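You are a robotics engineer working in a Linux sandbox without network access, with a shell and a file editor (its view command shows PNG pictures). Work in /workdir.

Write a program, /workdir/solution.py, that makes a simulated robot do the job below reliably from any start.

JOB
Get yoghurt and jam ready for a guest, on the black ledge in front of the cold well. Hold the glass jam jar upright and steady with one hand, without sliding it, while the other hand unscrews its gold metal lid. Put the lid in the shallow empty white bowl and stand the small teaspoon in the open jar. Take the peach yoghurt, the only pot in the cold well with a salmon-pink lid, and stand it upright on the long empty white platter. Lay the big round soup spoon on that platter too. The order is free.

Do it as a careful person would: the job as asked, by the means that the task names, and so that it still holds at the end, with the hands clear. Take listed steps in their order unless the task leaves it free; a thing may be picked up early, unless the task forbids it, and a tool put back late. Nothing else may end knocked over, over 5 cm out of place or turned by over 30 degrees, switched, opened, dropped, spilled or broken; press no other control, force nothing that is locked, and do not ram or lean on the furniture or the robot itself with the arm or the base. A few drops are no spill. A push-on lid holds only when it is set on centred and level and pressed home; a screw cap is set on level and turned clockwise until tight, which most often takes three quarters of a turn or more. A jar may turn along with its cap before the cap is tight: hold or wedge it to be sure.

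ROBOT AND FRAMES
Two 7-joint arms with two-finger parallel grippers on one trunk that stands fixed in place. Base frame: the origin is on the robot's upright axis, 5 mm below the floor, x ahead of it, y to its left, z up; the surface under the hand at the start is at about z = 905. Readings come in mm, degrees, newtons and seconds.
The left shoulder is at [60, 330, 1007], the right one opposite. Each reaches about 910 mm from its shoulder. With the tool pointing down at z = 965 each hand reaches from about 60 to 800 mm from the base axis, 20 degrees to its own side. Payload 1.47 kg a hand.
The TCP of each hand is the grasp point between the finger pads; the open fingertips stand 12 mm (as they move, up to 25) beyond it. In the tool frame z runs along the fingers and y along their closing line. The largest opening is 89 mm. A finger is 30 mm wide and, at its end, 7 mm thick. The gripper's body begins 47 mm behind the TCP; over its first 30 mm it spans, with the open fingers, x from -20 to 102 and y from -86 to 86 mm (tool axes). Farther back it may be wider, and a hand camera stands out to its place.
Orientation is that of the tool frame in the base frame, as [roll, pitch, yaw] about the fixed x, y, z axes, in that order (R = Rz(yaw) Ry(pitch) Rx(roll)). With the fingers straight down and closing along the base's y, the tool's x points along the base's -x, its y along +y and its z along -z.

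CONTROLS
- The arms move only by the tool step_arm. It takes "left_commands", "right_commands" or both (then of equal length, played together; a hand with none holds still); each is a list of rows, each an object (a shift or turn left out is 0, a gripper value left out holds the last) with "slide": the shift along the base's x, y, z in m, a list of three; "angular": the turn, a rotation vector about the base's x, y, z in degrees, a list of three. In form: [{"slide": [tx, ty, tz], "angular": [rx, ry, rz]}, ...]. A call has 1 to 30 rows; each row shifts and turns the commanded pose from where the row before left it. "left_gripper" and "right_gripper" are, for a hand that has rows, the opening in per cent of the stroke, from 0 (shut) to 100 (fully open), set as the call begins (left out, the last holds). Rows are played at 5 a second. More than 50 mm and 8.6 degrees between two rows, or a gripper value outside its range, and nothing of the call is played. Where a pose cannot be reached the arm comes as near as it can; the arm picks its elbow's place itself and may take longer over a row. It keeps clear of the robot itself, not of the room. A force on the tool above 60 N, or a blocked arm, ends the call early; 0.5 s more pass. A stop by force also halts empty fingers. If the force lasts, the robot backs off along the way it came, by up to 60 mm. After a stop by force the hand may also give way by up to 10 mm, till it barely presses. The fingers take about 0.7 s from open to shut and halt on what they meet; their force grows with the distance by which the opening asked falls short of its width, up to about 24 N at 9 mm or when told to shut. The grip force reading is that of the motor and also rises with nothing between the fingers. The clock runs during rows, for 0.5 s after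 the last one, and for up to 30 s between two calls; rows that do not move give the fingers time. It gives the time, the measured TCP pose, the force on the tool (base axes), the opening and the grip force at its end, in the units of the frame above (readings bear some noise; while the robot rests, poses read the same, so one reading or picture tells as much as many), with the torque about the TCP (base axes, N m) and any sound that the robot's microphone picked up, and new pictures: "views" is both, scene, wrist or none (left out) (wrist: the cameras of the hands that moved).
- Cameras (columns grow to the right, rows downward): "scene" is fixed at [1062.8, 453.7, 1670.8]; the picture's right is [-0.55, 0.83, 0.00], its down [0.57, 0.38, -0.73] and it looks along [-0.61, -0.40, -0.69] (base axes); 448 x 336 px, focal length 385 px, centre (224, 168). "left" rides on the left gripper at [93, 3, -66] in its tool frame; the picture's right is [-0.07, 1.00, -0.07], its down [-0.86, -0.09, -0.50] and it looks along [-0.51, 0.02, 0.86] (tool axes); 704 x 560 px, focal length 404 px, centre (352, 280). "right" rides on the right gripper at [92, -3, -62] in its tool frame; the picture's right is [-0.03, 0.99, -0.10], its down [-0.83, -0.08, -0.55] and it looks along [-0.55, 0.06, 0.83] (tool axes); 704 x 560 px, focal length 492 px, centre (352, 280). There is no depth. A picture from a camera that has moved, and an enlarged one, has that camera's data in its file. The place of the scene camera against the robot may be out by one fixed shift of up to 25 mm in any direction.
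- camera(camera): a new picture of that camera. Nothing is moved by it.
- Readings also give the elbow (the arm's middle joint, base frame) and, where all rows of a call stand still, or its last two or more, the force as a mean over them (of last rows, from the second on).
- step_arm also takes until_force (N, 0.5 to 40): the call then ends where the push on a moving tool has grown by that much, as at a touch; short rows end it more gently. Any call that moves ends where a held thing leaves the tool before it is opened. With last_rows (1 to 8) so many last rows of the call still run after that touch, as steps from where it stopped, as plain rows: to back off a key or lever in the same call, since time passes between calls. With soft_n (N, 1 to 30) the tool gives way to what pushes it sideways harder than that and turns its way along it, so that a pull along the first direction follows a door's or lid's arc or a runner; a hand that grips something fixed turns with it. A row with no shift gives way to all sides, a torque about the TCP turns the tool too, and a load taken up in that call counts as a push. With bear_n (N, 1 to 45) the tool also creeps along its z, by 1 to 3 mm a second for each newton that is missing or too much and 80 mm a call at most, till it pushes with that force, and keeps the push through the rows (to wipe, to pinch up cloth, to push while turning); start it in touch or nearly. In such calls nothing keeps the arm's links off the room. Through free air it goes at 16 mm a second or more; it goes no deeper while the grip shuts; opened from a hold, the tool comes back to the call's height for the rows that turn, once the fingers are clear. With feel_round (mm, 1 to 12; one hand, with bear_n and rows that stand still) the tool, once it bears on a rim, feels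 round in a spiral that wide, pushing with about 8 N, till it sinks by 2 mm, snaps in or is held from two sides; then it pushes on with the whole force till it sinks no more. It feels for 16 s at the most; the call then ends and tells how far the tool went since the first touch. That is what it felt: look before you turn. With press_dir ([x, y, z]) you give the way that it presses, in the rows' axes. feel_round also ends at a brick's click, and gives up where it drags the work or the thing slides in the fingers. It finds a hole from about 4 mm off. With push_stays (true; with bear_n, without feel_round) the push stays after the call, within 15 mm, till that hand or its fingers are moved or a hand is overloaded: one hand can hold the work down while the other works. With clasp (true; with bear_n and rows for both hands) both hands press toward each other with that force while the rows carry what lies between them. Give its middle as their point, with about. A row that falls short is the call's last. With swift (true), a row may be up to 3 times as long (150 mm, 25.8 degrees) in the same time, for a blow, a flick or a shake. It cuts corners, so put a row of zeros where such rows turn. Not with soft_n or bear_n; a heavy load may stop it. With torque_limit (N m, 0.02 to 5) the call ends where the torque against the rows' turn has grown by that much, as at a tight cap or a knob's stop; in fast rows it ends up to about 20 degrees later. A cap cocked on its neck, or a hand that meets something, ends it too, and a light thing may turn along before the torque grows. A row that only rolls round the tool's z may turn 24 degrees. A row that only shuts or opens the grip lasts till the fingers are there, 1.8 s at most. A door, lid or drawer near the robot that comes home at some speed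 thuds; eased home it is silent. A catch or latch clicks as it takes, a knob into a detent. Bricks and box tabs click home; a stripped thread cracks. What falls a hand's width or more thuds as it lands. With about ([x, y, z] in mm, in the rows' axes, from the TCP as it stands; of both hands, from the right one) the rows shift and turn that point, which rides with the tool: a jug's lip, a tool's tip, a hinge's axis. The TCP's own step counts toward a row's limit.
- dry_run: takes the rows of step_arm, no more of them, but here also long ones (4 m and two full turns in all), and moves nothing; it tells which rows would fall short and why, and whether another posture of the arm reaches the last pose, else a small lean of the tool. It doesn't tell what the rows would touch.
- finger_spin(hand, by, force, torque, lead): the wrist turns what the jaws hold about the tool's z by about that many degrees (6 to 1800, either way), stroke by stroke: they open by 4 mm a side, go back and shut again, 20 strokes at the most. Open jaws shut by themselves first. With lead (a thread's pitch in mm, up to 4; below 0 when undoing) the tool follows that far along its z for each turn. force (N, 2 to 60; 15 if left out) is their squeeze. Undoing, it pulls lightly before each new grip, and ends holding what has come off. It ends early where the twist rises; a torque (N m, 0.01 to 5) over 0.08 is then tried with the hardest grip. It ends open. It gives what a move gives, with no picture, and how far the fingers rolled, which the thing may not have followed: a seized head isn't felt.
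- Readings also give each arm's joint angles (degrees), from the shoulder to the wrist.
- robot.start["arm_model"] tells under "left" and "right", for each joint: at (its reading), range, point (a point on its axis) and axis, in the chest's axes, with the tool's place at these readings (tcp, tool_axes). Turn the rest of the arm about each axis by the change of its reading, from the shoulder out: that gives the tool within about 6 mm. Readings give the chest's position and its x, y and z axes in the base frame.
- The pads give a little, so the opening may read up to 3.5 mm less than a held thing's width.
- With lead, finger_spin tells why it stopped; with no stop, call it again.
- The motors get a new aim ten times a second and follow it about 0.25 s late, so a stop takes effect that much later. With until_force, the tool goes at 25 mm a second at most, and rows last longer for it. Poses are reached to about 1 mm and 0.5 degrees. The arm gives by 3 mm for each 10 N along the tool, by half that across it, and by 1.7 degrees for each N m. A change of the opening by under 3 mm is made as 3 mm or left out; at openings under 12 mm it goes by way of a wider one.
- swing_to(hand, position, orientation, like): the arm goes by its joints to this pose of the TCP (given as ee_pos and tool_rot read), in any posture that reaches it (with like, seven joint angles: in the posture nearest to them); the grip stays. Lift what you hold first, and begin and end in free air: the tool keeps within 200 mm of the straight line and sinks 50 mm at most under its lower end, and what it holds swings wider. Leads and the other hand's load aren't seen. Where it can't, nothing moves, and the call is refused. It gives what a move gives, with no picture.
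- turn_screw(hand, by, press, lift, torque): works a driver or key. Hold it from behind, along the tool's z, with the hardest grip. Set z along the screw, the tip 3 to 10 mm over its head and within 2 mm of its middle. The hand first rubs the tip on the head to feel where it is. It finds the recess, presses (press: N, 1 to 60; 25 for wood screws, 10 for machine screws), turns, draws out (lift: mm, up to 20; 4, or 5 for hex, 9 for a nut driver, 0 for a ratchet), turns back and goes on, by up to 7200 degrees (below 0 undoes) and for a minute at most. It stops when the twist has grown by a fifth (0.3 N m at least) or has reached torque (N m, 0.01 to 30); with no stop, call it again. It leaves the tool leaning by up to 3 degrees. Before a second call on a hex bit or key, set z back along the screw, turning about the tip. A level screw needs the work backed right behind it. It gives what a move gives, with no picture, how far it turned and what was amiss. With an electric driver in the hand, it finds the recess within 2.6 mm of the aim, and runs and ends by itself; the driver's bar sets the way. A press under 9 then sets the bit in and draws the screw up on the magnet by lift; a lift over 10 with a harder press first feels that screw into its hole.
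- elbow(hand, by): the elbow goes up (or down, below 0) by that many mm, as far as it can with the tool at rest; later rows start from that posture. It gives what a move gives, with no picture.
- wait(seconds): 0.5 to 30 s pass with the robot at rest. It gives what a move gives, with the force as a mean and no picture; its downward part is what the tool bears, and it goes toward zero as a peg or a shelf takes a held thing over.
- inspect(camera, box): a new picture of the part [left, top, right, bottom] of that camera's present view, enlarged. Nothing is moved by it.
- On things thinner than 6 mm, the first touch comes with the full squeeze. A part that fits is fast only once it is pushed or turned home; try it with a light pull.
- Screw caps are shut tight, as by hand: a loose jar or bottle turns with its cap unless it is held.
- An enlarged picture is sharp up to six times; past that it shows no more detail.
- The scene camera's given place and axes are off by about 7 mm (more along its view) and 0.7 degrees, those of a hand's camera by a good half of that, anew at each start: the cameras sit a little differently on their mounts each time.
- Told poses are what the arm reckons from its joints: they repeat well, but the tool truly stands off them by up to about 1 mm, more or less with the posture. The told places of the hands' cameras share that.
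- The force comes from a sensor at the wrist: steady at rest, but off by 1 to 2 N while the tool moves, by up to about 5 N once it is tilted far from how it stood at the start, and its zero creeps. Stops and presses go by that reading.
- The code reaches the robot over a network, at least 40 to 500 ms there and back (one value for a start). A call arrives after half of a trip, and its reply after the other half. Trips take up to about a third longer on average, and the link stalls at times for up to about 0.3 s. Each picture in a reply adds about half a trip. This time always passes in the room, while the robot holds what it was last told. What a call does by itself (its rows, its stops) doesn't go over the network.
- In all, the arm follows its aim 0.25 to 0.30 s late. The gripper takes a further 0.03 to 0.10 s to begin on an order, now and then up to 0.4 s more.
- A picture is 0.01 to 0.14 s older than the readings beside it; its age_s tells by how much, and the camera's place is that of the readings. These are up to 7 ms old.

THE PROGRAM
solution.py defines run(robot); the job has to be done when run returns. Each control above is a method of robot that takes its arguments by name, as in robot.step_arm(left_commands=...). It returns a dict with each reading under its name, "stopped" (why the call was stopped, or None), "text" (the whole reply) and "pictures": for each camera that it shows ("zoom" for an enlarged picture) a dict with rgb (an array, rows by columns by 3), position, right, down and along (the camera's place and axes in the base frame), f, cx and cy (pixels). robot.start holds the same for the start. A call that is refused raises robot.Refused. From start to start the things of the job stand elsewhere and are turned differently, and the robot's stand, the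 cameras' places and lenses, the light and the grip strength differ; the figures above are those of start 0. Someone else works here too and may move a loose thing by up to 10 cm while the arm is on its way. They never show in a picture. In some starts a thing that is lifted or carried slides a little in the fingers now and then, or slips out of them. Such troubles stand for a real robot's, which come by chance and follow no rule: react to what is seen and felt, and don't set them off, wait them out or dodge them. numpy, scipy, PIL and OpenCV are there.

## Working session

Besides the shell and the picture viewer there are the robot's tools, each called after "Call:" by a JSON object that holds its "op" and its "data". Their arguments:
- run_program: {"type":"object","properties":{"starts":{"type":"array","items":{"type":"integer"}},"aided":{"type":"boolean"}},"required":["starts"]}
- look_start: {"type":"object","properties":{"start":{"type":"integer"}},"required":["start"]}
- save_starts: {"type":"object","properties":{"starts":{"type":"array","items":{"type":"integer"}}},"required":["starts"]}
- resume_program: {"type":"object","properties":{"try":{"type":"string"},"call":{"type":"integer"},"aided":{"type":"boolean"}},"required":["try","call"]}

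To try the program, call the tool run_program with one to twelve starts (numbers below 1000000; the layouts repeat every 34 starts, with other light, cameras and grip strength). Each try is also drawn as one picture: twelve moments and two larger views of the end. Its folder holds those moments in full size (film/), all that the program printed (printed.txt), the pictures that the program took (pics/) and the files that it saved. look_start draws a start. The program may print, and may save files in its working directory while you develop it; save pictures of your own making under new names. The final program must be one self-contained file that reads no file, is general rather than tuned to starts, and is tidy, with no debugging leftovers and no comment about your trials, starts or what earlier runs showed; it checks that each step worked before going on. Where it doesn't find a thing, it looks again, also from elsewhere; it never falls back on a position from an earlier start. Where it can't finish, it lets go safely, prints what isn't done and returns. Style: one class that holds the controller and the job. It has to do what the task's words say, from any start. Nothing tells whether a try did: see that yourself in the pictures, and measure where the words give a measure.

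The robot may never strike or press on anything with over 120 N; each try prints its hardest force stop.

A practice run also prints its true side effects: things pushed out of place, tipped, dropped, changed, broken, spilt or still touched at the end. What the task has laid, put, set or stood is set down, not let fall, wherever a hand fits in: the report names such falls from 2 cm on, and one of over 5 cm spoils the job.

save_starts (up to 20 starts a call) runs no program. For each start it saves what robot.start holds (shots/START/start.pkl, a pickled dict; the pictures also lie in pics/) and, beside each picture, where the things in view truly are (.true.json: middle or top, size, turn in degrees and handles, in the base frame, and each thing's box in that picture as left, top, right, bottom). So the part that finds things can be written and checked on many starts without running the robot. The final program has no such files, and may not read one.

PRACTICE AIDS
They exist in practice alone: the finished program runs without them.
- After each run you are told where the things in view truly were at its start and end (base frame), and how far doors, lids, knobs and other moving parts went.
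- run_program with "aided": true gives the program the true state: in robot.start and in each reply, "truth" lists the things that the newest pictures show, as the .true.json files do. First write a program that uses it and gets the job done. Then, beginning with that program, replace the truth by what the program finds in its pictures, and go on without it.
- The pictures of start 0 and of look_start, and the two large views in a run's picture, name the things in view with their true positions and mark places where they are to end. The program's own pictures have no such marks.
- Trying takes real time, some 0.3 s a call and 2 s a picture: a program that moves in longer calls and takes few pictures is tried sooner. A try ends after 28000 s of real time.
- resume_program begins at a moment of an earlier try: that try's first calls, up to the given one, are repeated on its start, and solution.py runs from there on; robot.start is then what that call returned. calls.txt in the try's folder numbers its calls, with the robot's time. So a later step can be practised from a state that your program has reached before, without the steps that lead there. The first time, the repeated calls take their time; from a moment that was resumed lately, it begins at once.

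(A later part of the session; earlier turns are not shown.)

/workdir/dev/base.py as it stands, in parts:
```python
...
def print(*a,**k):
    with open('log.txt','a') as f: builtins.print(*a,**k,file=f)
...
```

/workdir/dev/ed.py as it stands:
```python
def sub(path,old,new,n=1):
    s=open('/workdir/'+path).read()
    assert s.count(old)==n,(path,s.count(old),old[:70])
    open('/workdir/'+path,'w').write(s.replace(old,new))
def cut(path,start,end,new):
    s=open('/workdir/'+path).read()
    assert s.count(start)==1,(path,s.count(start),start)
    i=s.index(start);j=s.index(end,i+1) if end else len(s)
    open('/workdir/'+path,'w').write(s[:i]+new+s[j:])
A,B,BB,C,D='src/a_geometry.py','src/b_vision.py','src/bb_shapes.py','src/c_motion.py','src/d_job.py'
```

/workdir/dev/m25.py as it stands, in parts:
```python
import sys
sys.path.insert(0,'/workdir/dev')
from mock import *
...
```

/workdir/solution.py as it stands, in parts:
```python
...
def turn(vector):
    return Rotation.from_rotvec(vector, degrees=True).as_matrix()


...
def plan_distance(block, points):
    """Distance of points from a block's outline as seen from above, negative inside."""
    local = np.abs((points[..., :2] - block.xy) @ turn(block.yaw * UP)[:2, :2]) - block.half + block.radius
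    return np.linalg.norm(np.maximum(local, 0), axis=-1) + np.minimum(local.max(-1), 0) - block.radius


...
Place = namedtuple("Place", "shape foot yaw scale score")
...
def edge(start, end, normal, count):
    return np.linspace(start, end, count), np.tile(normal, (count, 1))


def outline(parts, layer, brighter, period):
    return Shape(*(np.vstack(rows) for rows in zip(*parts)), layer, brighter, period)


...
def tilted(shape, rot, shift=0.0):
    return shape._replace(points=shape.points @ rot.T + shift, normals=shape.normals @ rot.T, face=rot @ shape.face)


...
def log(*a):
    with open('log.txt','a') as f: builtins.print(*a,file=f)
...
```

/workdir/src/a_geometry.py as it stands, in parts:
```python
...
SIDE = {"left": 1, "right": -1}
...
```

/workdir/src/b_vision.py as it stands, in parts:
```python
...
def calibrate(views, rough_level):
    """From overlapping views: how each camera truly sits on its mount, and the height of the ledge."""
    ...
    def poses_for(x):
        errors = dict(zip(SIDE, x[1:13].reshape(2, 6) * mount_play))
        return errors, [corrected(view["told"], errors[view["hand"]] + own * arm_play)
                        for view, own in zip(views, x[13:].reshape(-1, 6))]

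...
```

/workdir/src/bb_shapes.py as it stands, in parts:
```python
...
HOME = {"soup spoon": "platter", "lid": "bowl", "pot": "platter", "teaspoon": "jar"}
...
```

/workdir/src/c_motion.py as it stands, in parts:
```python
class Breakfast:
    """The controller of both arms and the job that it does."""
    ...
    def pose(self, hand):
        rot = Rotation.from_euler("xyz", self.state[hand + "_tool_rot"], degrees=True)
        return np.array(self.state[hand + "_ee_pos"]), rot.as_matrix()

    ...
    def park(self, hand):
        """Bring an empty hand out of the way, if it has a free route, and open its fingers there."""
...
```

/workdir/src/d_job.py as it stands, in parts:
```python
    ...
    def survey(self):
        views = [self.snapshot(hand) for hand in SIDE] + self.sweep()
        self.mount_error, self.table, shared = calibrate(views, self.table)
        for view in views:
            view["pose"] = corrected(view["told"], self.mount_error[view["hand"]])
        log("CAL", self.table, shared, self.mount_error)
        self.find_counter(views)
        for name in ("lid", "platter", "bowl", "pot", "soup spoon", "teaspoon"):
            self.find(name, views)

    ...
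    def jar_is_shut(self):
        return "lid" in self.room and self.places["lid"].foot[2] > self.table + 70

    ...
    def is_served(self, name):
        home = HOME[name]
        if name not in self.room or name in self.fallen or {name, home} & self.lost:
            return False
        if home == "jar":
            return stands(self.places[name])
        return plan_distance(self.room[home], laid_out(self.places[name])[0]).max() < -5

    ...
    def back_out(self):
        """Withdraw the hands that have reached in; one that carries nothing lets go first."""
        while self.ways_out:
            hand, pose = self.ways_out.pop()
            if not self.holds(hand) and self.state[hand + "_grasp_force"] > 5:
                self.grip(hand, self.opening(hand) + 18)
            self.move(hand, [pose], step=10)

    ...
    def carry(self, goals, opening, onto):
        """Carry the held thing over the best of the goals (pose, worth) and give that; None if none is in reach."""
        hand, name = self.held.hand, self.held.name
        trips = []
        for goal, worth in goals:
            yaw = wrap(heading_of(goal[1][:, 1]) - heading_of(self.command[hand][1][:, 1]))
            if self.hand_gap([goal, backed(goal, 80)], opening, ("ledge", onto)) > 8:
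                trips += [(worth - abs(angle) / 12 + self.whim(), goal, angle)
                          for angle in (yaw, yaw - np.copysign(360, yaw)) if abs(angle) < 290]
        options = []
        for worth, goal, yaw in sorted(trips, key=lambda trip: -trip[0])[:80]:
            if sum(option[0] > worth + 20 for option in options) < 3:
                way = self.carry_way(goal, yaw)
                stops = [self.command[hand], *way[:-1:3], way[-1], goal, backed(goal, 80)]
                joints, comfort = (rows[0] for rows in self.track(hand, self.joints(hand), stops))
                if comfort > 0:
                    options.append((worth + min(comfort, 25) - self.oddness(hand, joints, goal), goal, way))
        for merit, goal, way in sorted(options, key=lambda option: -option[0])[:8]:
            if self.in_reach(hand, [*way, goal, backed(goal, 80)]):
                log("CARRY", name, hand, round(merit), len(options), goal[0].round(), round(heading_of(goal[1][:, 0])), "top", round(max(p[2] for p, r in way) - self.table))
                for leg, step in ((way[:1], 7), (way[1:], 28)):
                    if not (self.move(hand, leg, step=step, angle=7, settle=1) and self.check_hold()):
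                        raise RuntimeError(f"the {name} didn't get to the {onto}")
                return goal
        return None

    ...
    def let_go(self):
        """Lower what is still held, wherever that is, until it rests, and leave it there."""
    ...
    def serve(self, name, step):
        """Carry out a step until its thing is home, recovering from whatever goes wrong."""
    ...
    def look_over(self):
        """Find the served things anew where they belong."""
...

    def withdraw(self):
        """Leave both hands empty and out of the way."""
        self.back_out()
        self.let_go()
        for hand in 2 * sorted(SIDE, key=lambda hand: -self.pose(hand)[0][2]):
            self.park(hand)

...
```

```bash
cd /workdir && ls runs | tail -14; for d in runs/030*131* runs/030*135*; do echo == $d; grep -E "TRUE tea|GRASP tea|SLIPPED|TROUBLE|close_on|NOTE teasp|FELT tea" $d/log.txt | cut -c1-190 | tail -48; done
```

```text
028_start112
029_start114
030_start125
030_start126
030_start127
030_start128
030_start129
030_start130
030_start131
030_start132
030_start133
030_start134
030_start135
030_start144
== runs/030_start131
FELT teaspoon 1.1
219 take_flat/close_on/grip r 1 {'right_gripper': 0.0} t 396.8 [535.0, -146.6, 936.2] [-180, -12, -16] F [-0.1, 0.3, -0.2] w 8.4 28.1 q [21, 3, 2, 121, -10, 47, 46]   
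      TRUE tea [490, -134, 918] 164.0 0 [910.0, 925.0] [[508.0, -139.0, 917.0]]
      TRUE tea [491, -132, 916] 165.0 18 [904.0, 927.0] [[510.0, -137.0, 915.0]]
TROUBLE the teaspoon didn't get to the jar
SLIPPED teaspoon [ 489. -134.  930.]
NOTE teaspoon [ 491.3 -131.7  908.4] 163.7 0.998 0.89
GRASP teaspoon right [ 536.  -144.9  935.9] -16 12 [-48.   0.   4.]
NOTE teaspoon [ 491.6 -131.9  908.4] 163.6 0.998 0.81
FELT teaspoon 0.3
248 take_flat/close_on/grip r 1 {'right_gripper': 0.0} t 441.2 [536.9, -144.4, 938.4] [-180, -12, -16] F [0.3, 0.4, 2.2] w 3.1 25.3 q [23, 3, 1, 121, -11, 47, 47]   
      TRUE tea [492, -132, 920] 171.0 91 [898.0, 941.0] [[511.0, -136.0, 918.0]]
      TRUE tea [495, -157, 915] -178.0 2 [908.0, 923.0] [[514.0, -156.0, 915.0]]
TROUBLE the teaspoon didn't get to the jar
SLIPPED teaspoon [ 491. -132.  931.]
      TRUE tea [495, -157, 915] -178.0 0 [908.0, 922.0] [[514.0, -156.0, 915.0]]
NOTE teaspoon [ 494.7 -156.9  908. ] 182.6 0.999 0.93
GRASP teaspoon right [ 541.3 -154.8  935.5] 3 12 [-48.   0.   4.]
NOTE teaspoon [ 494.7 -157.3  908. ] 182.4 0.999 0.95
      TRUE tea [491, -74, 915] 179.0 13 [905.0, 926.0] [[510.0, -74.0, 915.0]]
FELT teaspoon 0.7
277 take_flat/close_on/grip r 1 {'right_gripper': 0.0} t 484.9 [541.6, -155.1, 936.3] [180, -12, 2] F [-0.3, 0.0, -0.1] w 0.0 22.9 q [20, 2, 2, 123, -6, 44, 23]   
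TROUBLE the right hand got no clean hold of the teaspoon
NOTE teaspoon [490.6 -74.  908.9] 179.7 0.997 0.87
GRASP teaspoon right [537.1 -74.3 936.4] 0 12 [-48.  -0.   4.]
NOTE teaspoon [490.9 -74.2 908.9] 179.8 0.997 0.86
FELT teaspoon -0.3
301 take_flat/close_on/grip r 1 {'right_gripper': 0.0} t 522.1 [538.2, -73.6, 938.1] [-180, -12, 0] F [-0.5, 0.2, 2.3] w 3.1 24.6 q [27, 8, 3, 115, -9, 46, 36]   
      TRUE tea [491, -73, 920] 174.0 86 [898.0, 943.0] [[510.0, -75.0, 918.0]]
      TRUE tea [490, -74, 942] 174.0 86 [919.0, 965.0] [[510.0, -76.0, 940.0]]
      TRUE tea [409, -13, 916] -99.0 18 [904.0, 927.0] [[412.0, 6.0, 915.0]]
TROUBLE the teaspoon didn't get to the jar
SLIPPED teaspoon [429. -18. 953.]
NOTE teaspoon [408.7 -12.6 908. ] 259.3 1.0 0.93
GRASP teaspoon right [417.4  33.3 935.6] 79 12 [-49.  -0.   4.]
NOTE teaspoon [409.2 -12.8 908. ] 259.4 1.0 0.92
FELT teaspoon 0.6
354 take_flat/close_on/grip r 1 {'right_gripper': 0.0} t 606.8 [418.5, 33.9, 938.1] [180, -12, 79] F [-0.2, 0.3, 2.2] w 3.1 25.3 q [39, 3, 4, 122, 10, 46, -43]   
      TRUE tea [410, -13, 920] -94.0 91 [898.0, 941.0] [[412.0, 7.0, 918.0]]
      TRUE tea [409, -13, 960] -94.0 91 [939.0, 982.0] [[411.0, 6.0, 958.0]]
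      TRUE tea [345, 100, 1103] -61.0 97 [1032.0, 1174.0] [[342.0, 105.0, 1121.0]]
      TRUE tea [345, 99, 1002] -62.0 97 [931.0, 1073.0] [[342.0, 105.0, 1020.0]]
      TRUE tea [344, 99, 985] -62.0 97 [914.0, 1056.0] [[341.0, 105.0, 1003.0]]
      TRUE tea [345, 99, 982] -62.0 97 [911.0, 1053.0] [[342.0, 105.0, 1000.0]]
      TRUE tea [346, 94, 975] -80.0 65 [908.0, 1042.0] [[345.0, 102.0, 993.0]]
NOTE teaspoon [345.9  94.2 908.1] 99.9 1.0 0.0
NOTE teaspoon [344.5  94.  906.2] 98.6 1.0 0.8
NOTE teaspoon [347.3  92.9 907.6] 102.6 0.999 0.87
== runs/030_start135
NOTE teaspoon [496.7  73.2 895.9] 40.9 0.995 0.91
TROUBLE the soup spoon isn't where it was
73 take_flat/close_on/grip l 1 {'left_gripper': 0.0} t 128.0 [345.2, 422.3, 925.5] [180, 12, 104] F [0.3, -1.0, 0.1] w 7.2 27.5 q [-30, -30, 4, 152, 15, 62, 70]   
103 open_jar/close_on/grip r 1 {'right_gripper': 0.0} t 185.5 [364.2, 106.5, 948.1] [179, -80, 13] F [-0.7, 0.2, 0.3] w 71.6 28.0 q [66, 9, 11, 136, -107, 68, 145]   
107 unscrew/close_on/grip l 1 {'left_gripper': 0.0} t 194.2 [370.1, 108.9, 1008.9] [-180, 0, -28] F [-0.2, -0.1, -0.1] w 60.4 27.3 q [40, -18, -4, 129, -1, 70, 9]   
114 unscrew/close_on/grip l 1 {'left_gripper': 0.0} t 208.4 [370.5, 108.6, 1010.2] [-180, 0, -28] F [-0.1, 0.2, 1.9] w 60.4 27.9 q [40, -18, -4, 128, -1, 70, 9]   
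121 unscrew/close_on/grip l 1 {'left_gripper': 0.0} t 223.0 [370.2, 108.9, 1010.8] [-180, 0, -28] F [0.5, -0.5, -0.1] w 60.8 28.0 q [40, -19, -4, 128, -1, 70, 9]   
128 unscrew/close_on/grip l 1 {'left_gripper': 0.0} t 237.6 [370.5, 108.7, 1011.4] [-180, 0, -28] F [-0.4, -0.1, 0.4] w 60.8 27.9 q [39, -19, -3, 128, -1, 70, 9]   
168 serve_yoghurt/close_on/grip r 1 {'right_gripper': 0.0} t 310.8 [794.7, -168.8, 802.0] [180, -30, 44] F [0.1, -0.1, -0.3] w 63.2 23.7 q [24, 56, -22, 72, 56, 40, -69]   
193 serve_yoghurt/close_on/grip l 1 {'left_gripper': 0.0} t 364.3 [422.3, -203.2, 933.9] [180, -10, -64] F [0.0, -0.9, 0.2] w 62.8 25.1 q [53, 28, 3, 87, 0, 55, -8]   
GRASP teaspoon left [461.6  42.7 923.4] -139 12 [-48.  -0.   4.]
NOTE teaspoon [497.   73.7 895.9] 40.8 0.995 0.92
FELT teaspoon 2.2
223 take_flat/close_on/grip l 1 {'left_gripper': 0.0} t 413.5 [462.5, 43.0, 925.5] [180, -12, -139] F [-0.3, -0.3, 0.8] w 8.4 28.3 q [27, 10, 4, 112, 12, 63, -114]   
      TRUE tea [496, 73, 907] 41.0 0 [899.0, 914.0] [[482.0, 60.0, 906.0]]
      TRUE tea [484, 64, 905] 41.0 0 [897.0, 912.0] [[470.0, 51.0, 904.0]]
TROUBLE the teaspoon didn't get to the jar
SLIPPED teaspoon [497.  74. 933.]
NOTE teaspoon [484.7  64.1 896.6] 40.7 0.993 0.93
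GRASP teaspoon left [449.5  33.8 924.1] -139 12 [-48.   0.   4.]
NOTE teaspoon [484.4  64.4 896.6] 40.7 0.993 0.9
FELT teaspoon 1.1
TROUBLE the teaspoon isn't where it was
NOTE teaspoon [484.8  64.4 897.1] 40.7 0.989 0.93
GRASP teaspoon left [447.1  37.3 924.7] -139 12 [-48.  -4.   4.]
NOTE teaspoon [484.3  64.2 897.1] 40.7 0.989 0.95
FELT teaspoon 0.8
278 take_flat/close_on/grip l 1 {'left_gripper': 0.0} t 505.0 [446.8, 37.4, 925.5] [-180, -12, -139] F [-0.6, -0.2, 0.8] w 8.4 27.8 q [36, 8, -4, 115, 14, 62, -114]   
      TRUE tea [482, 66, 905] 39.0 1 [897.0, 912.0] [[467.0, 54.0, 904.0]]
      TRUE tea [482, 66, 907] 39.0 1 [899.0, 914.0] [[467.0, 54.0, 906.0]]
      TRUE tea [476, 56, 905] 34.0 13 [894.0, 915.0] [[460.0, 45.0, 905.0]]
TROUBLE the teaspoon didn't get to the jar
SLIPPED teaspoon [482.  67. 951.]
NOTE teaspoon [476.7  56.2 896.6] 35.0 0.988 0.87
GRASP teaspoon left [436.5  33.  924.1] -145 12 [-48.  -4.   4.]
NOTE teaspoon [476.   56.1 896.6] 34.9 0.988 0.8
FELT teaspoon 1.4
310 take_flat/close_on/grip l 1 {'left_gripper': 0.0} t 556.7 [436.6, 32.6, 926.9] [-180, -12, -145] F [0.0, -0.3, 3.5] w 3.2 25.2 q [31, 8, 2, 114, 12, 63, -118]   
      TRUE tea [474, 58, 909] 28.0 84 [887.0, 932.0] [[457.0, 49.0, 907.0]]
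      TRUE tea [473, 59, 967] 28.0 84 [945.0, 989.0] [[456.0, 49.0, 965.0]]
      TRUE tea [368, 107, 1092] 20.0 95 [1021.0, 1162.0] [[362.0, 105.0, 1110.0]]
      TRUE tea [369, 108, 994] 20.0 95 [923.0, 1065.0] [[363.0, 105.0, 1012.0]]
      TRUE tea [369, 108, 977] 20.0 95 [906.0, 1048.0] [[363.0, 105.0, 995.0]]
      TRUE tea [369, 108, 974] 20.0 95 [903.0, 1044.0] [[363.0, 105.0, 992.0]]
      TRUE tea [373, 112, 965] 36.0 66 [898.0, 1031.0] [[367.0, 107.0, 982.0]]
NOTE teaspoon [370.3 110.  896.7] 218.6 1.0 0.0
NOTE teaspoon [371.9 108.9 895.3] 56.2 1.004 0.63
NOTE teaspoon [373.7 112.1 895.2] 216.7 0.987 0.8
```

```bash
cd /workdir && cat src/a_geometry.py
```

```text
"""Yoghurt and jam for a guest: two arms, their hand cameras and their wrist force sensors.

Lengths are in mm, angles in degrees (joint angles in radians), all in the base frame.
A pose is a pair (position, rotation matrix).
"""
from collections import namedtuple
from itertools import combinations, product

import cv2
import numpy as np
from scipy import fft, ndimage
from scipy.optimize import least_squares
from scipy.spatial.distance import cdist
from scipy.spatial.transform import Rotation

UP = np.array([0.0, 0.0, 1.0])
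SIDE = {"left": 1, "right": -1}
OTHER = {"left": "right", "right": "left"}
STROKE = 89.0

# An upright block with rounded corners: middle (x, y), heading, half sizes, corner radius, top,
# and the slope at which its sides draw in below the top.
Block = namedtuple("Block", "xy yaw half radius top taper", defaults=[0.0])


# ---------------------------------------------------------------------------- geometry

def turn(vector):
    return Rotation.from_rotvec(vector, degrees=True).as_matrix()


def turn_between(first, second):
    return Rotation.from_matrix(second @ first.T).as_rotvec(degrees=True)


def toward(heading):
    return np.array([np.cos(np.radians(heading)), np.sin(np.radians(heading)), 0.0])


def heading_of(vector):
    return float(np.degrees(np.arctan2(vector[1], vector[0])))


def wrap(angle):
    return (angle + 180.0) % 360.0 - 180.0


def at(xy, z):
    return np.array([xy[0], xy[1], z], float)


def aim(heading, lean=0.0):
    """Tool axes with the camera side toward the heading and the fingers leaning that way."""
    return turn(heading * UP) @ turn([0.0, -lean, 0.0]) @ np.diag([1.0, -1.0, -1.0])


def backed(pose, distance):
    """The pose from which the tool gets to this one by going so far along its fingers."""
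    return pose[0] - distance * pose[1][:, 2], pose[1]


def subdivide(start, poses, step, angle):
    """Poses along straight legs from start, no more than step and angle apart."""
    result = []
    for (p0, r0), (p1, r1) in zip([start, *poses], poses):
        swing = turn_between(r0, r1)
        count = int(np.ceil(max(np.linalg.norm(p1 - p0) / step, np.linalg.norm(swing) / angle, 0.5)))
        result += [(p0 + (p1 - p0) * k / count, turn(swing * k / count) @ r0) for k in range(1, count + 1)]
    return result


def plan_distance(block, points):
    """Distance of points from a block's outline as seen from above, negative inside."""
    local = np.abs((points[..., :2] - block.xy) @ turn(block.yaw * UP)[:2, :2]) - block.half + block.radius
    return np.linalg.norm(np.maximum(local, 0), axis=-1) + np.minimum(local.max(-1), 0) - block.radius


def block_distance(block, points):
    above = points[..., 2] - block.top
    side = plan_distance(block, points) - block.taper * np.minimum(above, 0)
    return np.hypot(np.maximum(side, 0), np.maximum(above, 0)) + np.minimum(np.maximum(side, above), 0)


def way_clear(points, blocks, space):
    """The least level shift that leaves this much space between the points and the blocks."""
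    shifts = [size * toward(heading) for size in range(0, 50, 5) for heading in range(0, 360, 20)]
    return max(shifts, key=lambda shift: min([space, *(plan_distance(block, points + shift).min() for block in blocks)]))


def rise_over(block, centres, radii):
    """How far balls have to be raised to pass over a block."""
    side = np.maximum(plan_distance(block, centres), 0)
    rise = block.top + np.sqrt(np.maximum(radii ** 2 - side ** 2, 0)) - centres[..., 2]
    return np.where(side < radii, rise, -np.inf)


# ---------------------------------------------------------------------------- the robot's shape

def read_arm_model(start, hand):
    model = start["arm_model"][hand]
    chest, origin = np.array(start["chest axes"]).T, np.array(start["chest position"])
    axes = np.array(model["axis"]) @ chest.T
    return {"at": np.radians(model["at"]), "range": np.radians(model["range"]),
            "point": np.array(model["point"]) @ chest.T + origin,
            "axis": axes / np.linalg.norm(axes, axis=1, keepdims=True),
            "tcp": chest @ model["tcp"] + origin,
            "tool": Rotation.from_matrix(chest @ np.array(model["tool_axes"]).T).as_matrix()}


def forward(arm, joints):
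    """Tool positions, tool axes, joint points and joint axes for rows of joint angles."""
    joints = np.atleast_2d(joints)
    rot, shift = np.tile(np.eye(3), (len(joints), 1, 1)), np.zeros((len(joints), 3))
    points, axes = [], []
    for point, axis, angle in zip(arm["point"], arm["axis"], (joints - arm["at"]).T[..., None, None]):
        points.append(rot @ point + shift)
        axes.append(rot @ axis)
        cross = np.array([[0, -axis[2], axis[1]], [axis[2], 0, -axis[0]], [-axis[1], axis[0], 0]])
        rot = rot @ (np.eye(3) + np.sin(angle) * cross + (1 - np.cos(angle)) * (cross @ cross))
        shift = points[-1] - rot @ point
    return rot @ arm["tcp"] + shift, rot @ arm["tool"], np.stack(points, 1), np.stack(axes, 1)


def inverse(arm, seeds, pose, rounds):
    """Joint angles near each seed that give the pose, and which of them got there."""
    joints = np.array(np.atleast_2d(seeds), float)
    for _ in range(rounds):
        tcp, tool, points, axes = forward(arm, joints)
        twist = Rotation.from_matrix(pose[1] @ tool.transpose(0, 2, 1)).as_rotvec()
        miss = np.concatenate([(pose[0] - tcp) / 300, twist], 1)
        there = np.linalg.norm(miss, axis=1) < 1e-3
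        if there.all():
            break
        rates = np.concatenate([np.cross(axes, tcp[:, None] - points) / 300, axes], 2)
        step = (rates @ np.linalg.solve(rates.transpose(0, 2, 1) @ rates + 1e-3 * np.eye(6), miss[..., None]))[..., 0]
        step *= 0.4 / np.maximum(np.abs(step).max(1, keepdims=True), 0.4)
        joints = np.clip(joints + step, *arm["range"].T)
    return joints, there


def joint_margin(arm, joints):
    """Degrees left to the nearest joint limit, a nearly straight elbow counting as one."""
    room = np.minimum(joints - arm["range"][:, 0], arm["range"][:, 1] - joints).min(-1)
    return np.minimum(np.degrees(room), np.degrees(joints[..., 3]) - 32)


def fingertip(opening):
    """How far the fingertips stand beyond the TCP; they swing on 55 mm links."""
    return np.sqrt(55.0 ** 2 - (opening / 2 - 9.0) ** 2) - 30.0


def hand_balls(opening):
    """The hand as rows of (x, y, z, radius) in the tool frame."""
    half, tip = opening / 2, fingertip(opening)
    splay = np.arcsin((half - 9.0) / 55.0) + 0.4
    finger = [(x, half + 3.5, tip - z, 3.5) for x in (-12, 0, 12) for z in (3, 13, 23, 33)]
    finger += [(0, half + 6, tip - 15, 8), (0, half + 6, tip - 28, 8), (0, half + 9, tip - 43, 10),
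               (0, half + 18, tip - 53, 10), (0, half + 26, tip - 62, 11)]
    finger += [(0, 35 + link * np.sin(splay), link * np.cos(splay) - 92, 10) for link in (16, 32, 48)]
    body = [(0, 14, -79, 37), (0, 8, -110, 38), (0, 0, -145, 40)]
    body += [(x, y, -55, 12) for x in (-22, 22) for y in (11, 33)]
    camera = [(91, 5, -80, 19), (65, 0, -104, 11)]
    rear_box = [(-51, 11, z, 7) for z in (-86, -110)]
    one_side = np.array(finger + body + camera + rear_box, float)
    return np.vstack([one_side, one_side * [1, -1, 1, 1]])


def arm_balls(arm, joints, tool_balls):
    """Centres and radii of balls that enclose the arm and its hand, for rows of joint angles."""
    tcp, tool, points, axes = forward(arm, joints)

    def foot(origin, direction, point):
        return origin + direction * np.sum((point - origin) * direction, 1, keepdims=True)

    shoulder, elbow, wrist = points[:, 1], points[:, 3], points[:, 5]
    upper, fore = foot(shoulder, axes[:, 2], elbow), foot(wrist, axes[:, 4], elbow)
    flange = foot(tcp, tool[:, :, 2], wrist)
    inward, outward = axes[:, 1] * arm["axis"][0, 2], -axes[:, 3] * arm["axis"][0, 2]
    links = [(shoulder, 60), (shoulder + 75 * inward, 60), (0.6 * shoulder + 0.4 * upper + 65 * inward, 60)]
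    links += [(shoulder + (upper - shoulder) * k, 62) for k in (0.3, 0.55, 0.8)]
    links += [(elbow + k * outward, 56) for k in (-10, 80)]
    links += [(fore + (wrist - fore) * k + aside * outward, 54)
              for k, aside in ((0.25, 75), (0.3, 0), (0.5, 0), (0.65, 0), (0.8, 20))]
    links += [(wrist + k * arm["axis"][0, 2] * axes[:, 5], 46) for k in (-58, -15, 30)]
    links += [(flange + k * tool[:, :, 2], 46) for k in (0, 35, 70)]
    on_tool = tcp[:, None] + tool_balls[:, :3] @ tool.transpose(0, 2, 1)
    centres = np.concatenate([np.stack([centre for centre, _ in links], 1), on_tool], 1)
    return centres, np.concatenate([[radius for _, radius in links], tool_balls[:, 3]])
```

```bash
cd /workdir && cat src/b_vision.py src/bb_shapes.py
```

```text
# ---------------------------------------------------------------------------- pictures

def make_view(picture, hand):
    """A picture with its camera; 'told' is the camera's pose before any correction."""
    told = np.array(picture["position"], float), np.array([picture[k] for k in ("right", "down", "along")]).T
    rgb = np.asarray(picture["rgb"], np.float32)
    return {"hand": hand, "told": told, "pose": told, "f": picture["f"],
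            "centre": np.array([picture["cx"], picture["cy"]]) - 0.5, "free": np.ones(rgb.shape[:2], np.uint8),
            "rgb": rgb, "light": 0.25 * np.sqrt(rgb.mean(-1) + 4),
            "warmth": cv2.GaussianBlur(1.5 * np.log((rgb[..., 0] + 16) / (rgb[..., 1:].min(-1) + 16)), (0, 0), 0.8)}


def corrected(pose, error):
    """A camera's pose after a shift and a turn along its own axes."""
    return pose[0] + pose[1] @ error[:3], pose[1] @ turn(error[3:])


def project(view, points):
    local = (points - view["pose"][0]) @ view["pose"][1]
    return view["centre"] + view["f"] * local[..., :2] / np.maximum(local[..., 2:], 1.0)


def sight_lines(view, pixels, rot):
    local = np.column_stack([(pixels - view["centre"]) / view["f"], np.ones(len(pixels))])
    return local / np.linalg.norm(local, axis=1, keepdims=True) @ rot.T


def hide_balls(view, centres, radii):
    """The view without the pixels that these balls cover."""
    free, depths = view["free"].copy(), (centres - view["pose"][0]) @ view["pose"][1][:, 2]
    for pixel, depth, radius in zip(project(view, centres), depths, radii):
        if depth > radius + 15:
            cv2.circle(free, tuple(pixel.astype(int).tolist()), int(view["f"] * radius / depth), 0, -1)
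    return dict(view, free=free)


def sample(view, layer, points):
    """A layer of a picture at a grid of points in the room; NaN where the view doesn't show them."""
    pixels = project(view, points).astype(np.float32)
    values = cv2.remap(view[layer], pixels, None, cv2.INTER_LINEAR, borderMode=cv2.BORDER_REPLICATE)
    values[cv2.remap(view["free"], pixels, None, cv2.INTER_NEAREST) == 0] = np.nan
    return values


def plane(low, high, z, cell):
    """A level grid of points; rows run along x and columns along y."""
    x, y = np.meshgrid(np.arange(low[0], high[0], cell), np.arange(low[1], high[1], cell), indexing="ij")
    return np.dstack([x, y, np.full(x.shape, z)])


def mean_seen(layers, doubt=0.0):
    """The mean over views that ignores NaN; doubt draws what few views show toward zero."""
    layers = np.asarray(layers)
    return np.nansum(layers, 0) / (np.isfinite(layers).sum(0) + doubt + 1e-6)


def match_views(views):
    """Features that two views share, as (index, index, pixels, pixels)."""
    sift, matcher = cv2.SIFT_create(1500, contrastThreshold=0.02), cv2.BFMatcher()
    features = []
    for view in views:
        grey = np.clip(255 * (view["rgb"].mean(-1) / 255) ** 0.7, 0, 255).astype(np.uint8)
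        points, codes = sift.detectAndCompute(grey, view["free"])
        features.append((np.array([point.pt for point in points]) - 0.25, codes))
    matches = []
    for i, j in combinations([k for k, (pixels, _) in enumerate(features) if len(pixels) > 10], 2):
        pairs = np.array([(a.queryIdx, a.trainIdx) for a, b in matcher.knnMatch(features[i][1], features[j][1], 2)
                          if a.distance < 0.75 * b.distance], int).reshape(-1, 2)
        here, there = features[i][0][pairs[:, 0]], features[j][0][pairs[:, 1]]
        points, miss = cross_lines(views, [view["pose"] for view in views], (i, j, here, there))
        good = np.flatnonzero((np.abs(miss) < 16) & (points[:, 2] > 700) & (points[:, 2] < 1030))
        if len(good) >= 6:
            good = good[::1 + len(good) // 80]
            matches.append((i, j, here[good], there[good]))
    return matches


def cross_lines(views, poses, match):
    """Where the sight lines of matched features cross, and by how many pixels they miss each other."""
    i, j, here, there = match
    a, b = sight_lines(views[i], here, poses[i][1]), sight_lines(views[j], there, poses[j][1])
    base, normal = poses[j][0] - poses[i][0], np.cross(a, b)
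    size = np.linalg.norm(normal, axis=1) + 1e-9
    reach = np.sum(np.cross(base, b) * normal, 1) / size ** 2
    spread = np.hypot(np.linalg.norm(np.cross(base, a), axis=1), np.linalg.norm(np.cross(base, b), axis=1))
    return poses[i][0] + a * reach[:, None], views[i]["f"] * (normal @ base) / (spread + 1e-9)


def on_plane(view, pixels, pose, z):
    lines = sight_lines(view, pixels, pose[1])
    return (pose[0] + lines * (z - pose[0][2]) / np.minimum(lines[:, 2:], -0.01))[:, :2]


def speckles(view):
    """The pixels of the small light grains in the dark stone."""
    fine, ground = (cv2.GaussianBlur(np.log(view["rgb"].mean(-1) + 12), (0, 0), sigma) for sigma in (1.0, 2.5))
    blob = fine - ground
    around = cv2.dilate(fine, cv2.circle(np.zeros((11, 11), np.uint8), (5, 5), 5, 1))
    peaks = (blob == cv2.dilate(blob, np.ones((7, 7)))) & (fine > around + 0.08) & (around < np.log(110))
    peaks &= ndimage.binary_erosion(view["free"], iterations=3)
    rows, columns = np.nonzero(peaks)
    best = np.argsort(-blob[rows, columns])[:150]
    rows, columns = rows[best], columns[best]

    def vertex(before, after):
        return 0.5 * (before - after) / (before + after - 2 * blob[rows, columns] - 1e-9)

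    return np.column_stack([columns + vertex(blob[rows, columns - 1], blob[rows, columns + 1]),
                            rows + vertex(blob[rows - 1, columns], blob[rows + 1, columns])])


def match_speckles(views, grains, poses, z, within):
    """Speckles that two views put on the same spot of the level z, as (index, index, pixels, pixels)."""
    spots = [on_plane(view, pixels, pose, z) for view, pixels, pose in zip(views, grains, poses)]
    matches = []
    for i, j in combinations(range(len(views)), 2):
        here, there = np.nonzero(cdist(spots[i], spots[j]) < within)
        if len(here) >= 3:
            matches.append((i, j, grains[i][here], grains[j][there]))
    return matches


def calibrate(views, rough_level):
    """From overlapping views: how each camera truly sits on its mount, and the height of the ledge."""
    features, grains = match_views(views), [speckles(view) for view in views]
    mount_play, arm_play = np.array([2.5, 2.5, 4.5, 0.25, 0.25, 0.25]), np.repeat([0.5, 0.06], 3)

    def poses_for(x):
        errors = dict(zip(SIDE, x[1:13].reshape(2, 6) * mount_play))
        return errors, [corrected(view["told"], errors[view["hand"]] + own * arm_play)
                        for view, own in zip(views, x[13:].reshape(-1, 6))]

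    def misses(x, shared):
        poses, z = poses_for(x)[1], rough_level + 20 * x[0]
        apart = [on_plane(views[i], here, poses[i], z) - on_plane(views[j], there, poses[j], z)
                 for i, j, here, there in shared]
        return np.concatenate([[0.0], *(cross_lines(views, poses, match)[1] for match in features),
                               *(gap.ravel() for gap in apart)])

    def improved(x, shared, tolerance):
        miss = misses(x, shared)
        slopes = np.array([(misses(x + nudge, shared) - miss) / 0.01 for nudge in 0.01 * np.eye(len(x))])
        weighted = slopes / (tolerance * (1 + (miss / tolerance) ** 2)) ** 2
        return x - np.linalg.solve(weighted @ slopes.T + np.eye(len(x)), weighted @ miss + x)

    x = np.zeros(13 + 6 * len(views))
    for tolerance in (6, 3, 1.5, 1):
        x = improved(x, [], tolerance)
    poses = poses_for(x)[1]
    x[0] = max(np.arange(-1.5, 1.5, 0.05), key=lambda rise: sum(
        len(match[2]) for match in match_speckles(views, grains, poses, rough_level + 20 * rise, 3)))
    for tolerance in (4, 2, 1, 0.7, 0.7):
        shared = match_speckles(views, grains, poses_for(x)[1], rough_level + 20 * x[0], 2.5 * tolerance)
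        x = improved(x, shared, tolerance)
    return poses_for(x)[0], rough_level + 20 * x[0], sum(len(match[2]) for match in shared)


# ---------------------------------------------------------------------------- finding things

# A thing's outline (points over its foot, outward normals), the picture layer in which it stands out,
# whether it is known to be the brighter side, the turn after which it looks the same, and the way it faces.
Shape = namedtuple("Shape", "points normals layer brighter period face", defaults=[UP])
# Where a shape stands: the middle of its foot, its heading, its scale and how well it fits the pictures.
Place = namedtuple("Place", "shape foot yaw scale score")


def ellipse(middle, long, wide, height, count, span=360, facing=1):
    angles = np.radians((np.arange(count) + 0.5) * span / count - span / 2)
    points = np.column_stack([middle + long * np.cos(angles), wide * np.sin(angles), np.full(count, height)])
    normals = np.column_stack([wide * np.cos(angles), long * np.sin(angles), np.zeros(count)])
    return points, facing * normals / np.linalg.norm(normals, axis=1, keepdims=True)


def edge(start, end, normal, count):
    return np.linspace(start, end, count), np.tile(normal, (count, 1))


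def outline(parts, layer, brighter, period):
    return Shape(*(np.vstack(rows) for rows in zip(*parts)), layer, brighter, period)


def spoon_outline(length, scoop, width, height):
    end, neck = 4 - length / 2, length / 2 - scoop - 4
    butt = ellipse(end, -4, length / 28, 2.5, 6, 120, facing=-1)
    sides = [edge((end, k * length / 28, 2.5), (neck, k * length / 60, 0.9 * height), (0, k, 0), 20) for k in (-1, 1)]
    head = ellipse((length - scoop) / 2, scoop / 2, width / 2, 0.8 * height, 46, 320)
    return outline([butt, *sides, head], "light", False, 360)


def tilted(shape, rot, shift=0.0):
    return shape._replace(points=shape.points @ rot.T + shift, normals=shape.normals @ rot.T, face=rot @ shape.face)


SHAPES = {
    "platter": outline([edge((-150, 87.5 * k, 20), (150, 87.5 * k, 20), (0, k, 0), 30) for k in (-1, 1)]
                       + [edge((162 * k, -75, 20), (162 * k, 75, 20), (k, 0, 0), 24) for k in (-1, 1)],
                       "light", True, 180),
    "bowl": outline([ellipse(0, 76, 76, 48, 90)], "light", True, 0),
    "lid": outline([ellipse(0, 30.5, 30.5, 13, 60)], "warmth", True, 0),
    "pot": outline([ellipse(0, 36.5, 36.5, 66, 60), ellipse(0, 17.5, 17.5, 66, 40, facing=-1)], "warmth", True, 0),
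    "jar": outline([ellipse(0, 28, 28, 102, 60), ellipse(0, 25, 25, 102, 60)], "light", False, 0),
    "soup spoon": spoon_outline(177, 48, 47, 18),
    "teaspoon": spoon_outline(140, 46, 29, 14),
}
# The teaspoon's handle as it leans more or less on the jar's rim, over the jar's foot.
STANDING = [tilted(outline([edge((-35, 2.7 * k, 0), (30, 4.9 * k, 0), (0, k, 0), 22) for k in (-1, 1)], "light", False, 360),
                   turn([0, lean - 90, 0]), [22, 0, 103]) for lean in (25, 20, 15, 10)]
FAINT_EDGE = 0.05


def agreement(slope, brighter):
    """Slopes (complex) brought to about unit length; where the sign doesn't count, their angle is doubled."""
    unit = slope * (1 / np.hypot(np.abs(slope), FAINT_EDGE))
    return -unit if brighter else unit ** 2


def edge_field(views, layer, grid, brighter):
    """The edges on which the views agree, on a level grid."""
    cell = grid[1, 0, 0] - grid[0, 0, 0]
    fields = []
    for view in views:
        along_x, along_y = np.gradient(cv2.GaussianBlur(sample(view, layer, grid), (5, 5), 0.8), cell)
        fields.append(agreement(along_x + 1j * along_y, brighter))
    return mean_seen(fields, doubt=0.5).astype(np.complex64)


def search(views, shape, z, low, high, ground, count):
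    """The best places for a shape at height z, its middle over a block and between the corners low and high."""
    size = np.linalg.norm(shape.points[:, :2], axis=1).max()
    cell = 2.5 if size > 100 else 1.5
    grid = plane(np.subtract(low, size), np.add(high, size), z + shape.points[:, 2].mean(), cell)
    padded = [fft.next_fast_len(n) for n in grid.shape[:2]]
    spectrum = fft.fft2(edge_field(views, shape.layer, grid, shape.brighter), padded)
    best, best_yaw = np.full(grid.shape[:2], -1.0), np.zeros(grid.shape[:2])
    for yaw in np.arange(0, max(shape.period, 1), np.degrees(2.5 * cell / size)):
        points, normals = (rows @ turn(yaw * UP).T for rows in shape[:2])
        kernels = np.zeros((2, *padded), np.complex64)
        np.add.at(kernels, (2 * np.arange(len(points)) // len(points), *np.round(points[:, :2] / cell).astype(int).T),
                  (normals[:, 0] + 1j * normals[:, 1]) ** (1 if shape.brighter else 2) * 2 / len(points))
        score = fft.ifft2(spectrum * fft.fft2(kernels).conj()).real.min(0)[:grid.shape[0], :grid.shape[1]]
        best_yaw[score > best] = yaw
        best = np.maximum(best, score)
    inside = (grid[..., :2] >= low).all(-1) & (grid[..., :2] <= high).all(-1)
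    best[~inside | (plan_distance(ground, grid) > -5)] = -1
    places = []
    while len(places) < count and best.max() > 0.1:
        peak = np.unravel_index(best.argmax(), best.shape)
        places.append(refine(views, Place(shape, at(grid[peak], z), best_yaw[peak], 1.0, 0.0)))
        best[np.linalg.norm(grid - grid[peak], axis=-1) < 25] = -1
    return sorted(places, key=lambda place: -place.score)


def stands(place):
    return place.shape.face[2] < 0.6


def axes_of(place):
    """The axes of a thing that lies level or dips along its length."""
    return turn(place.yaw * UP) @ turn([0, np.degrees(np.arcsin(place.shape.face[0])), 0])


def laid_out(place):
    rot = turn(place.yaw * UP)
    return place.foot + place.shape.points * [place.scale, place.scale, 1] @ rot.T, place.shape.normals @ rot.T


def overlap(place, other):
    """The share of an outline that runs along another."""
    return np.mean(cdist(laid_out(place)[0][:, :2], laid_out(other)[0][:, :2]).min(1) < 6)


def share_seen(view, place):
    return np.isfinite(sample(view, "light", laid_out(place)[0][None])).mean()


def fit_along(views, place):
    """For each point of an outline, from -1 to 1: how well the pictures' edges follow it there, to within 1 mm."""
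    shape, (points, normals) = place.shape, laid_out(place)
    tangents = np.cross(turn(place.yaw * UP) @ shape.face, normals)
    cross = points[:, None] + np.stack([normals, -normals, tangents, -tangents], 1)
    slopes = [[sample(view, shape.layer, cross + off * normals[:, None]) @ np.array([1, -1, 1j, -1j]) / 2
               for view in views] for off in (-1, 0, 1)]
    return mean_seen(agreement(np.array(slopes), shape.brighter).real.max(0))


def fit_score(views, place):
    """From about 0 to 1: the fit of the half of the outline that fits worse."""
    return float(min(half.mean() for half in np.array_split(fit_along(views, place), 2)))


def refine(views, place):
    """Slide and turn an outline onto the nearest edges; with several views, also raise and size it."""
    offsets = np.arange(-6, 6.01, 0.25)
    play = np.array([20, 20, 2.5, 10, 0.03] if len(views) > 1 else [20, 20, 0.01, 10, 0.0001])
    change, start, shape = np.zeros(5), place, place.shape
    for window in (4, 2.5, 1.5, 1.2):
        points, normals = laid_out(place)
        arms = (points - place.foot) * [1, 1, 0]
        normal_matrix, pull = np.diag(play ** -2.0), -change / play ** 2
        for view in views:
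            profile = sample(view, shape.layer, points[:, None] + offsets[:, None] * normals[:, None])
            slope = -4 * ndimage.gaussian_filter1d(profile, 2.5, axis=1, order=1, mode="nearest")
            slope = np.nan_to_num(slope if shape.brighter else np.abs(slope))
            peaks = (slope > FAINT_EDGE) & (slope == ndimage.maximum_filter1d(slope, 3, axis=1))
            appeal = peaks * np.minimum(slope, 0.25) * np.exp(-0.5 * (offsets / window) ** 2)
            sight = points - view["pose"][0]
            rates = np.column_stack([normals[:, :2], -np.sum(sight * normals, 1) / np.minimum(sight[:, 2], -1),
                                     np.radians(np.cross(arms, normals)[:, 2]), np.sum(arms * normals, 1)])
            weighted = rates.T * appeal.max(1)
            normal_matrix += weighted @ rates
            pull += weighted @ offsets[appeal.argmax(1)]
        change += np.linalg.solve(normal_matrix, pull)
        place = Place(shape, start.foot + change[:3], start.yaw + change[3], start.scale + change[4], 0.0)
    return place._replace(score=fit_score(views, place))


def propped(views, place):
    """The best fit near a place for a long thing that may lie aslant on a rim."""
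    shapes = [tilted(place.shape, turn([0, pitch, 0])) for pitch in range(-24, 25, 6)]
    return max((refine(views, place._replace(shape=shape, foot=place.foot + rise * UP))
                for shape in shapes for rise in (0, 6)), key=lambda place: place.score + place.shape.face[2])


def best_line(slopes, grid, headings, low, high):
    """The heading and offset (low to high) of the straight edge that gets brighter along that heading."""
    best = []
    for heading in headings:
        offset = np.round((grid @ toward(heading) - low) / 2).astype(int)
        within = (offset >= 0) & (offset < (high - low) / 2)
        votes = np.bincount(offset[within], slopes[within] @ toward(heading)[:2])
        best.append((votes.max(), heading, low + 2 * votes.argmax()))
    return max(best)[1:]


def lid_hue(view, place):
    """The hue of a pot's lid against its own white label: 0 is red, 60 yellow."""
    points = laid_out(place)[0][:60]
    middle = points.mean(0)
    coloured, white = (np.nanmedian(sample(view, "rgb", middle + np.multiply.outer(rings, points - middle)), (0, 1))
                       for rings in ([0.57, 0.9], [0.4, 0.43]))
    red, green, blue = coloured / (white + 1)
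    return np.degrees(np.arctan2(0.866 * (green - blue), red - (green + blue) / 2))


# ---------------------------------------------------------------------------- the things of the job

# Where each thing is to end.
HOME = {"soup spoon": "platter", "lid": "bowl", "pot": "platter", "teaspoon": "jar"}
# For each spoon, the one for which it may be mistaken.
SPOONS = {"soup spoon": "teaspoon", "teaspoon": "soup spoon"}
# Length, width, corner radius and height.
BULK = {"platter": (326, 176, 10, 22), "bowl": (152, 152, 76, 50), "jar": (72, 72, 36, 103), "lid": (62, 62, 31, 14),
        "pot": (72, 72, 36, 66), "soup spoon": (177, 46, 20, 18), "teaspoon": (140, 29, 14, 14)}
# The heights over the ledge at which a thing may stand.
LEVELS = {"platter": (0,), "bowl": (0,), "jar": (0,), "lid": (92, 3), "pot": (-130, 2),
          "soup spoon": (0, 6), "teaspoon": (0, 6)}
# The score from which an outline counts as found.
LEAST_SCORE = {"platter": 0.6, "bowl": 0.6, "jar": 0.58, "lid": 0.72, "pot": 0.52, "soup spoon": 0.63, "teaspoon": 0.66}
# The hue of the peach yoghurt's lid.
SALMON = 10
# The width of a spoon's handle.
HANDLE = 8
# The openings between which the fingers have hold of a thing.
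WIDTHS = {"jar": (62, 80), "lid": (54, 68), "pot": (50, 80), "soup spoon": (2, 53), "teaspoon": (2, 35)}
# A thing in a hand: its foot, its axes and its balls in the tool frame.
Held = namedtuple("Held", "name hand foot axes balls")


def load_balls(name):
    """A carried thing as rows of (x, y, z, radius) over its foot."""
    long, wide, _, height = BULK[name]
    if long > wide:
        return np.array([(x, 0, height / 2, height / 2) for x in np.linspace(-0.45, 0.45, 9) * long]
                        + [(long / 2 - 23, k * (wide - height) / 2, height / 2, height / 2) for k in (-1, 1)])
    return np.array([(*((long / 2 - 7) * toward(heading)[:2]), z, 7)
                     for heading in range(0, 360, 30) for z in (7, height - 7)])
```

```bash
cd /workdir && python3 - <<'EOF'
import sys; sys.path.insert(0,'/workdir/dev')
from ed import *
s=open(D).read()
i=s.index("    def withdraw(self):")
s=s[:i]+'''    def serve_all(self):
        steps = {"soup spoon": self.serve_soup_spoon, "lid": self.serve_lid,
                 "pot": self.serve_yoghurt, "teaspoon": self.serve_teaspoon}
        self.survey()
        for _ in range(2):
            for name, step in steps.items():
                if name != "teaspoon" or not self.jar_is_shut():
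                    self.serve(name, step)
            self.look_over()
            if all(self.is_served(name) for name in steps):
                return

    def withdraw(self):
        """Leave both hands empty and out of the way."""
        self.back_out()
        self.let_go()
        for hand in 2 * sorted(SIDE, key=lambda hand: -self.pose(hand)[0][2]):
            self.park(hand)

    def run(self):
        for stage in (self.serve_all, self.withdraw):
            try:
                stage()
            except Exception as trouble:
                print(f"giving up: {trouble!r}")
        undone = [name for name in HOME if not self.is_served(name)]
        for name in undone:
            print(f"not done: the {name} hasn't been brought to the {HOME[name]}")
        if not undone:
            print("all is served")
'''
open(D,'w').write(s)
sub(D,"self.mount_error, self.table, shared = calibrate(views, self.table)","self.mount_error, self.table = calibrate(views, self.table)")
sub(D,'log("CAL", self.table, shared, self.mount_error)','log("CAL", self.table, self.mount_error)')
sub(B,"return poses_for(x)[0], rough_level + 20 * x[0], sum(len(match[2]) for match in shared)","return poses_for(x)[0], rough_level + 20 * x[0]")
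sub(D,"for merit, goal, way in sorted(options","for _, goal, way in sorted(options")
sub(D,'log("CARRY", name, hand, round(merit), len(options)','log("CARRY", name, hand, len(options)')
EOF
grep -rn "calibrate(" dev/*.py | head
cat > dev/final.sh <<'EOF'
cd /workdir; cat src/a_geometry.py src/b_vision.py src/bb_shapes.py src/c_motion.py src/d_job.py | grep -vE '^\s*log\(' > solution.py
printf '\n\ndef run(robot):\n    Breakfast(robot).run()\n' >> solution.py
python3 -c "import solution"; python3 -m pyflakes solution.py 2>/dev/null; wc -l solution.py
EOF
sh dev/final.sh; tail -30 solution.py; awk 'length>125' solution.py | wc -l; awk 'length>120' solution.py
```

```text
dev/lab.py:29:        pickle.dump(calibrate(V,902),open(d+'/cal.pkl','wb'))
1489 solution.py
        for _ in range(2):
            for name, step in steps.items():
                if name != "teaspoon" or not self.jar_is_shut():
                    self.serve(name, step)
            self.look_over()
            if all(self.is_served(name) for name in steps):
                return

    def withdraw(self):
        """Leave both hands empty and out of the way."""
        self.back_out()
        self.let_go()
        for hand in 2 * sorted(SIDE, key=lambda hand: -self.pose(hand)[0][2]):
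            self.park(hand)

    def run(self):
        for stage in (self.serve_all, self.withdraw):
            try:
                stage()
            except Exception as trouble:
                print(f"giving up: {trouble!r}")
        undone = [name for name in HOME if not self.is_served(name)]
        for name in undone:
            print(f"not done: the {name} hasn't been brought to the {HOME[name]}")
        if not undone:
            print("all is served")


def run(robot):
    Breakfast(robot).run()
0
    return max(shifts, key=lambda shift: min([space, *(plan_distance(block, points + shift).min() for block in blocks)]))
STANDING = [tilted(outline([edge((-35, 2.7 * k, 0), (30, 4.9 * k, 0), (0, k, 0), 22) for k in (-1, 1)], "light", False, 360),
            leans = [Place(shape, self.places["jar"].foot, yaw, 1.0, 0.0) for shape in STANDING for yaw in range(0, 360, 4)]
        return [dish for dish in ("platter", "bowl") if dish in self.room and plan_distance(self.room[dish], point) < -10]
```

```bash
cd /workdir && python3 - <<'EOF'
import sys; sys.path.insert(0,'/workdir/dev')
from ed import *
sub(A,"    return max(shifts, key=lambda shift: min([space, *(plan_distance(block, points + shift).min() for block in blocks)]))",
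"    gaps = [min([space, *(plan_distance(block, points + shift).min() for block in blocks)]) for shift in shifts]\n    return shifts[np.argmax(gaps)]")
sub(BB,'''STANDING = [tilted(outline([edge((-35, 2.7 * k, 0), (30, 4.9 * k, 0), (0, k, 0), 22) for k in (-1, 1)], "light", False, 360),
                   turn([0, lean - 90, 0]), [22, 0, 103]) for lean in (25, 20, 15, 10)]''',
'''SHAFT = outline([edge((-35, 2.7 * k, 0), (30, 4.9 * k, 0), (0, k, 0), 22) for k in (-1, 1)], "light", False, 360)
STANDING = [tilted(SHAFT, turn([0, lean - 90, 0]), [22, 0, 103]) for lean in (25, 20, 15, 10)]''')
sub(D,'''            leans = [Place(shape, self.places["jar"].foot, yaw, 1.0, 0.0) for shape in STANDING for yaw in range(0, 360, 4)]''',
'''            leans = [Place(shape, self.places["jar"].foot, yaw, 1.0, 0.0)
                     for shape in STANDING for yaw in range(0, 360, 4)]''')
sub(D,'''        return [dish for dish in ("platter", "bowl") if dish in self.room and plan_distance(self.room[dish], point) < -10]''',
'''        return [dish for dish in ("platter", "bowl")
                if dish in self.room and plan_distance(self.room[dish], point) < -10]''')
EOF
sh dev/final.sh; cp -r src bak/src_031; cp solution.py bak/final_031.py
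```

```text
1492 solution.py
```

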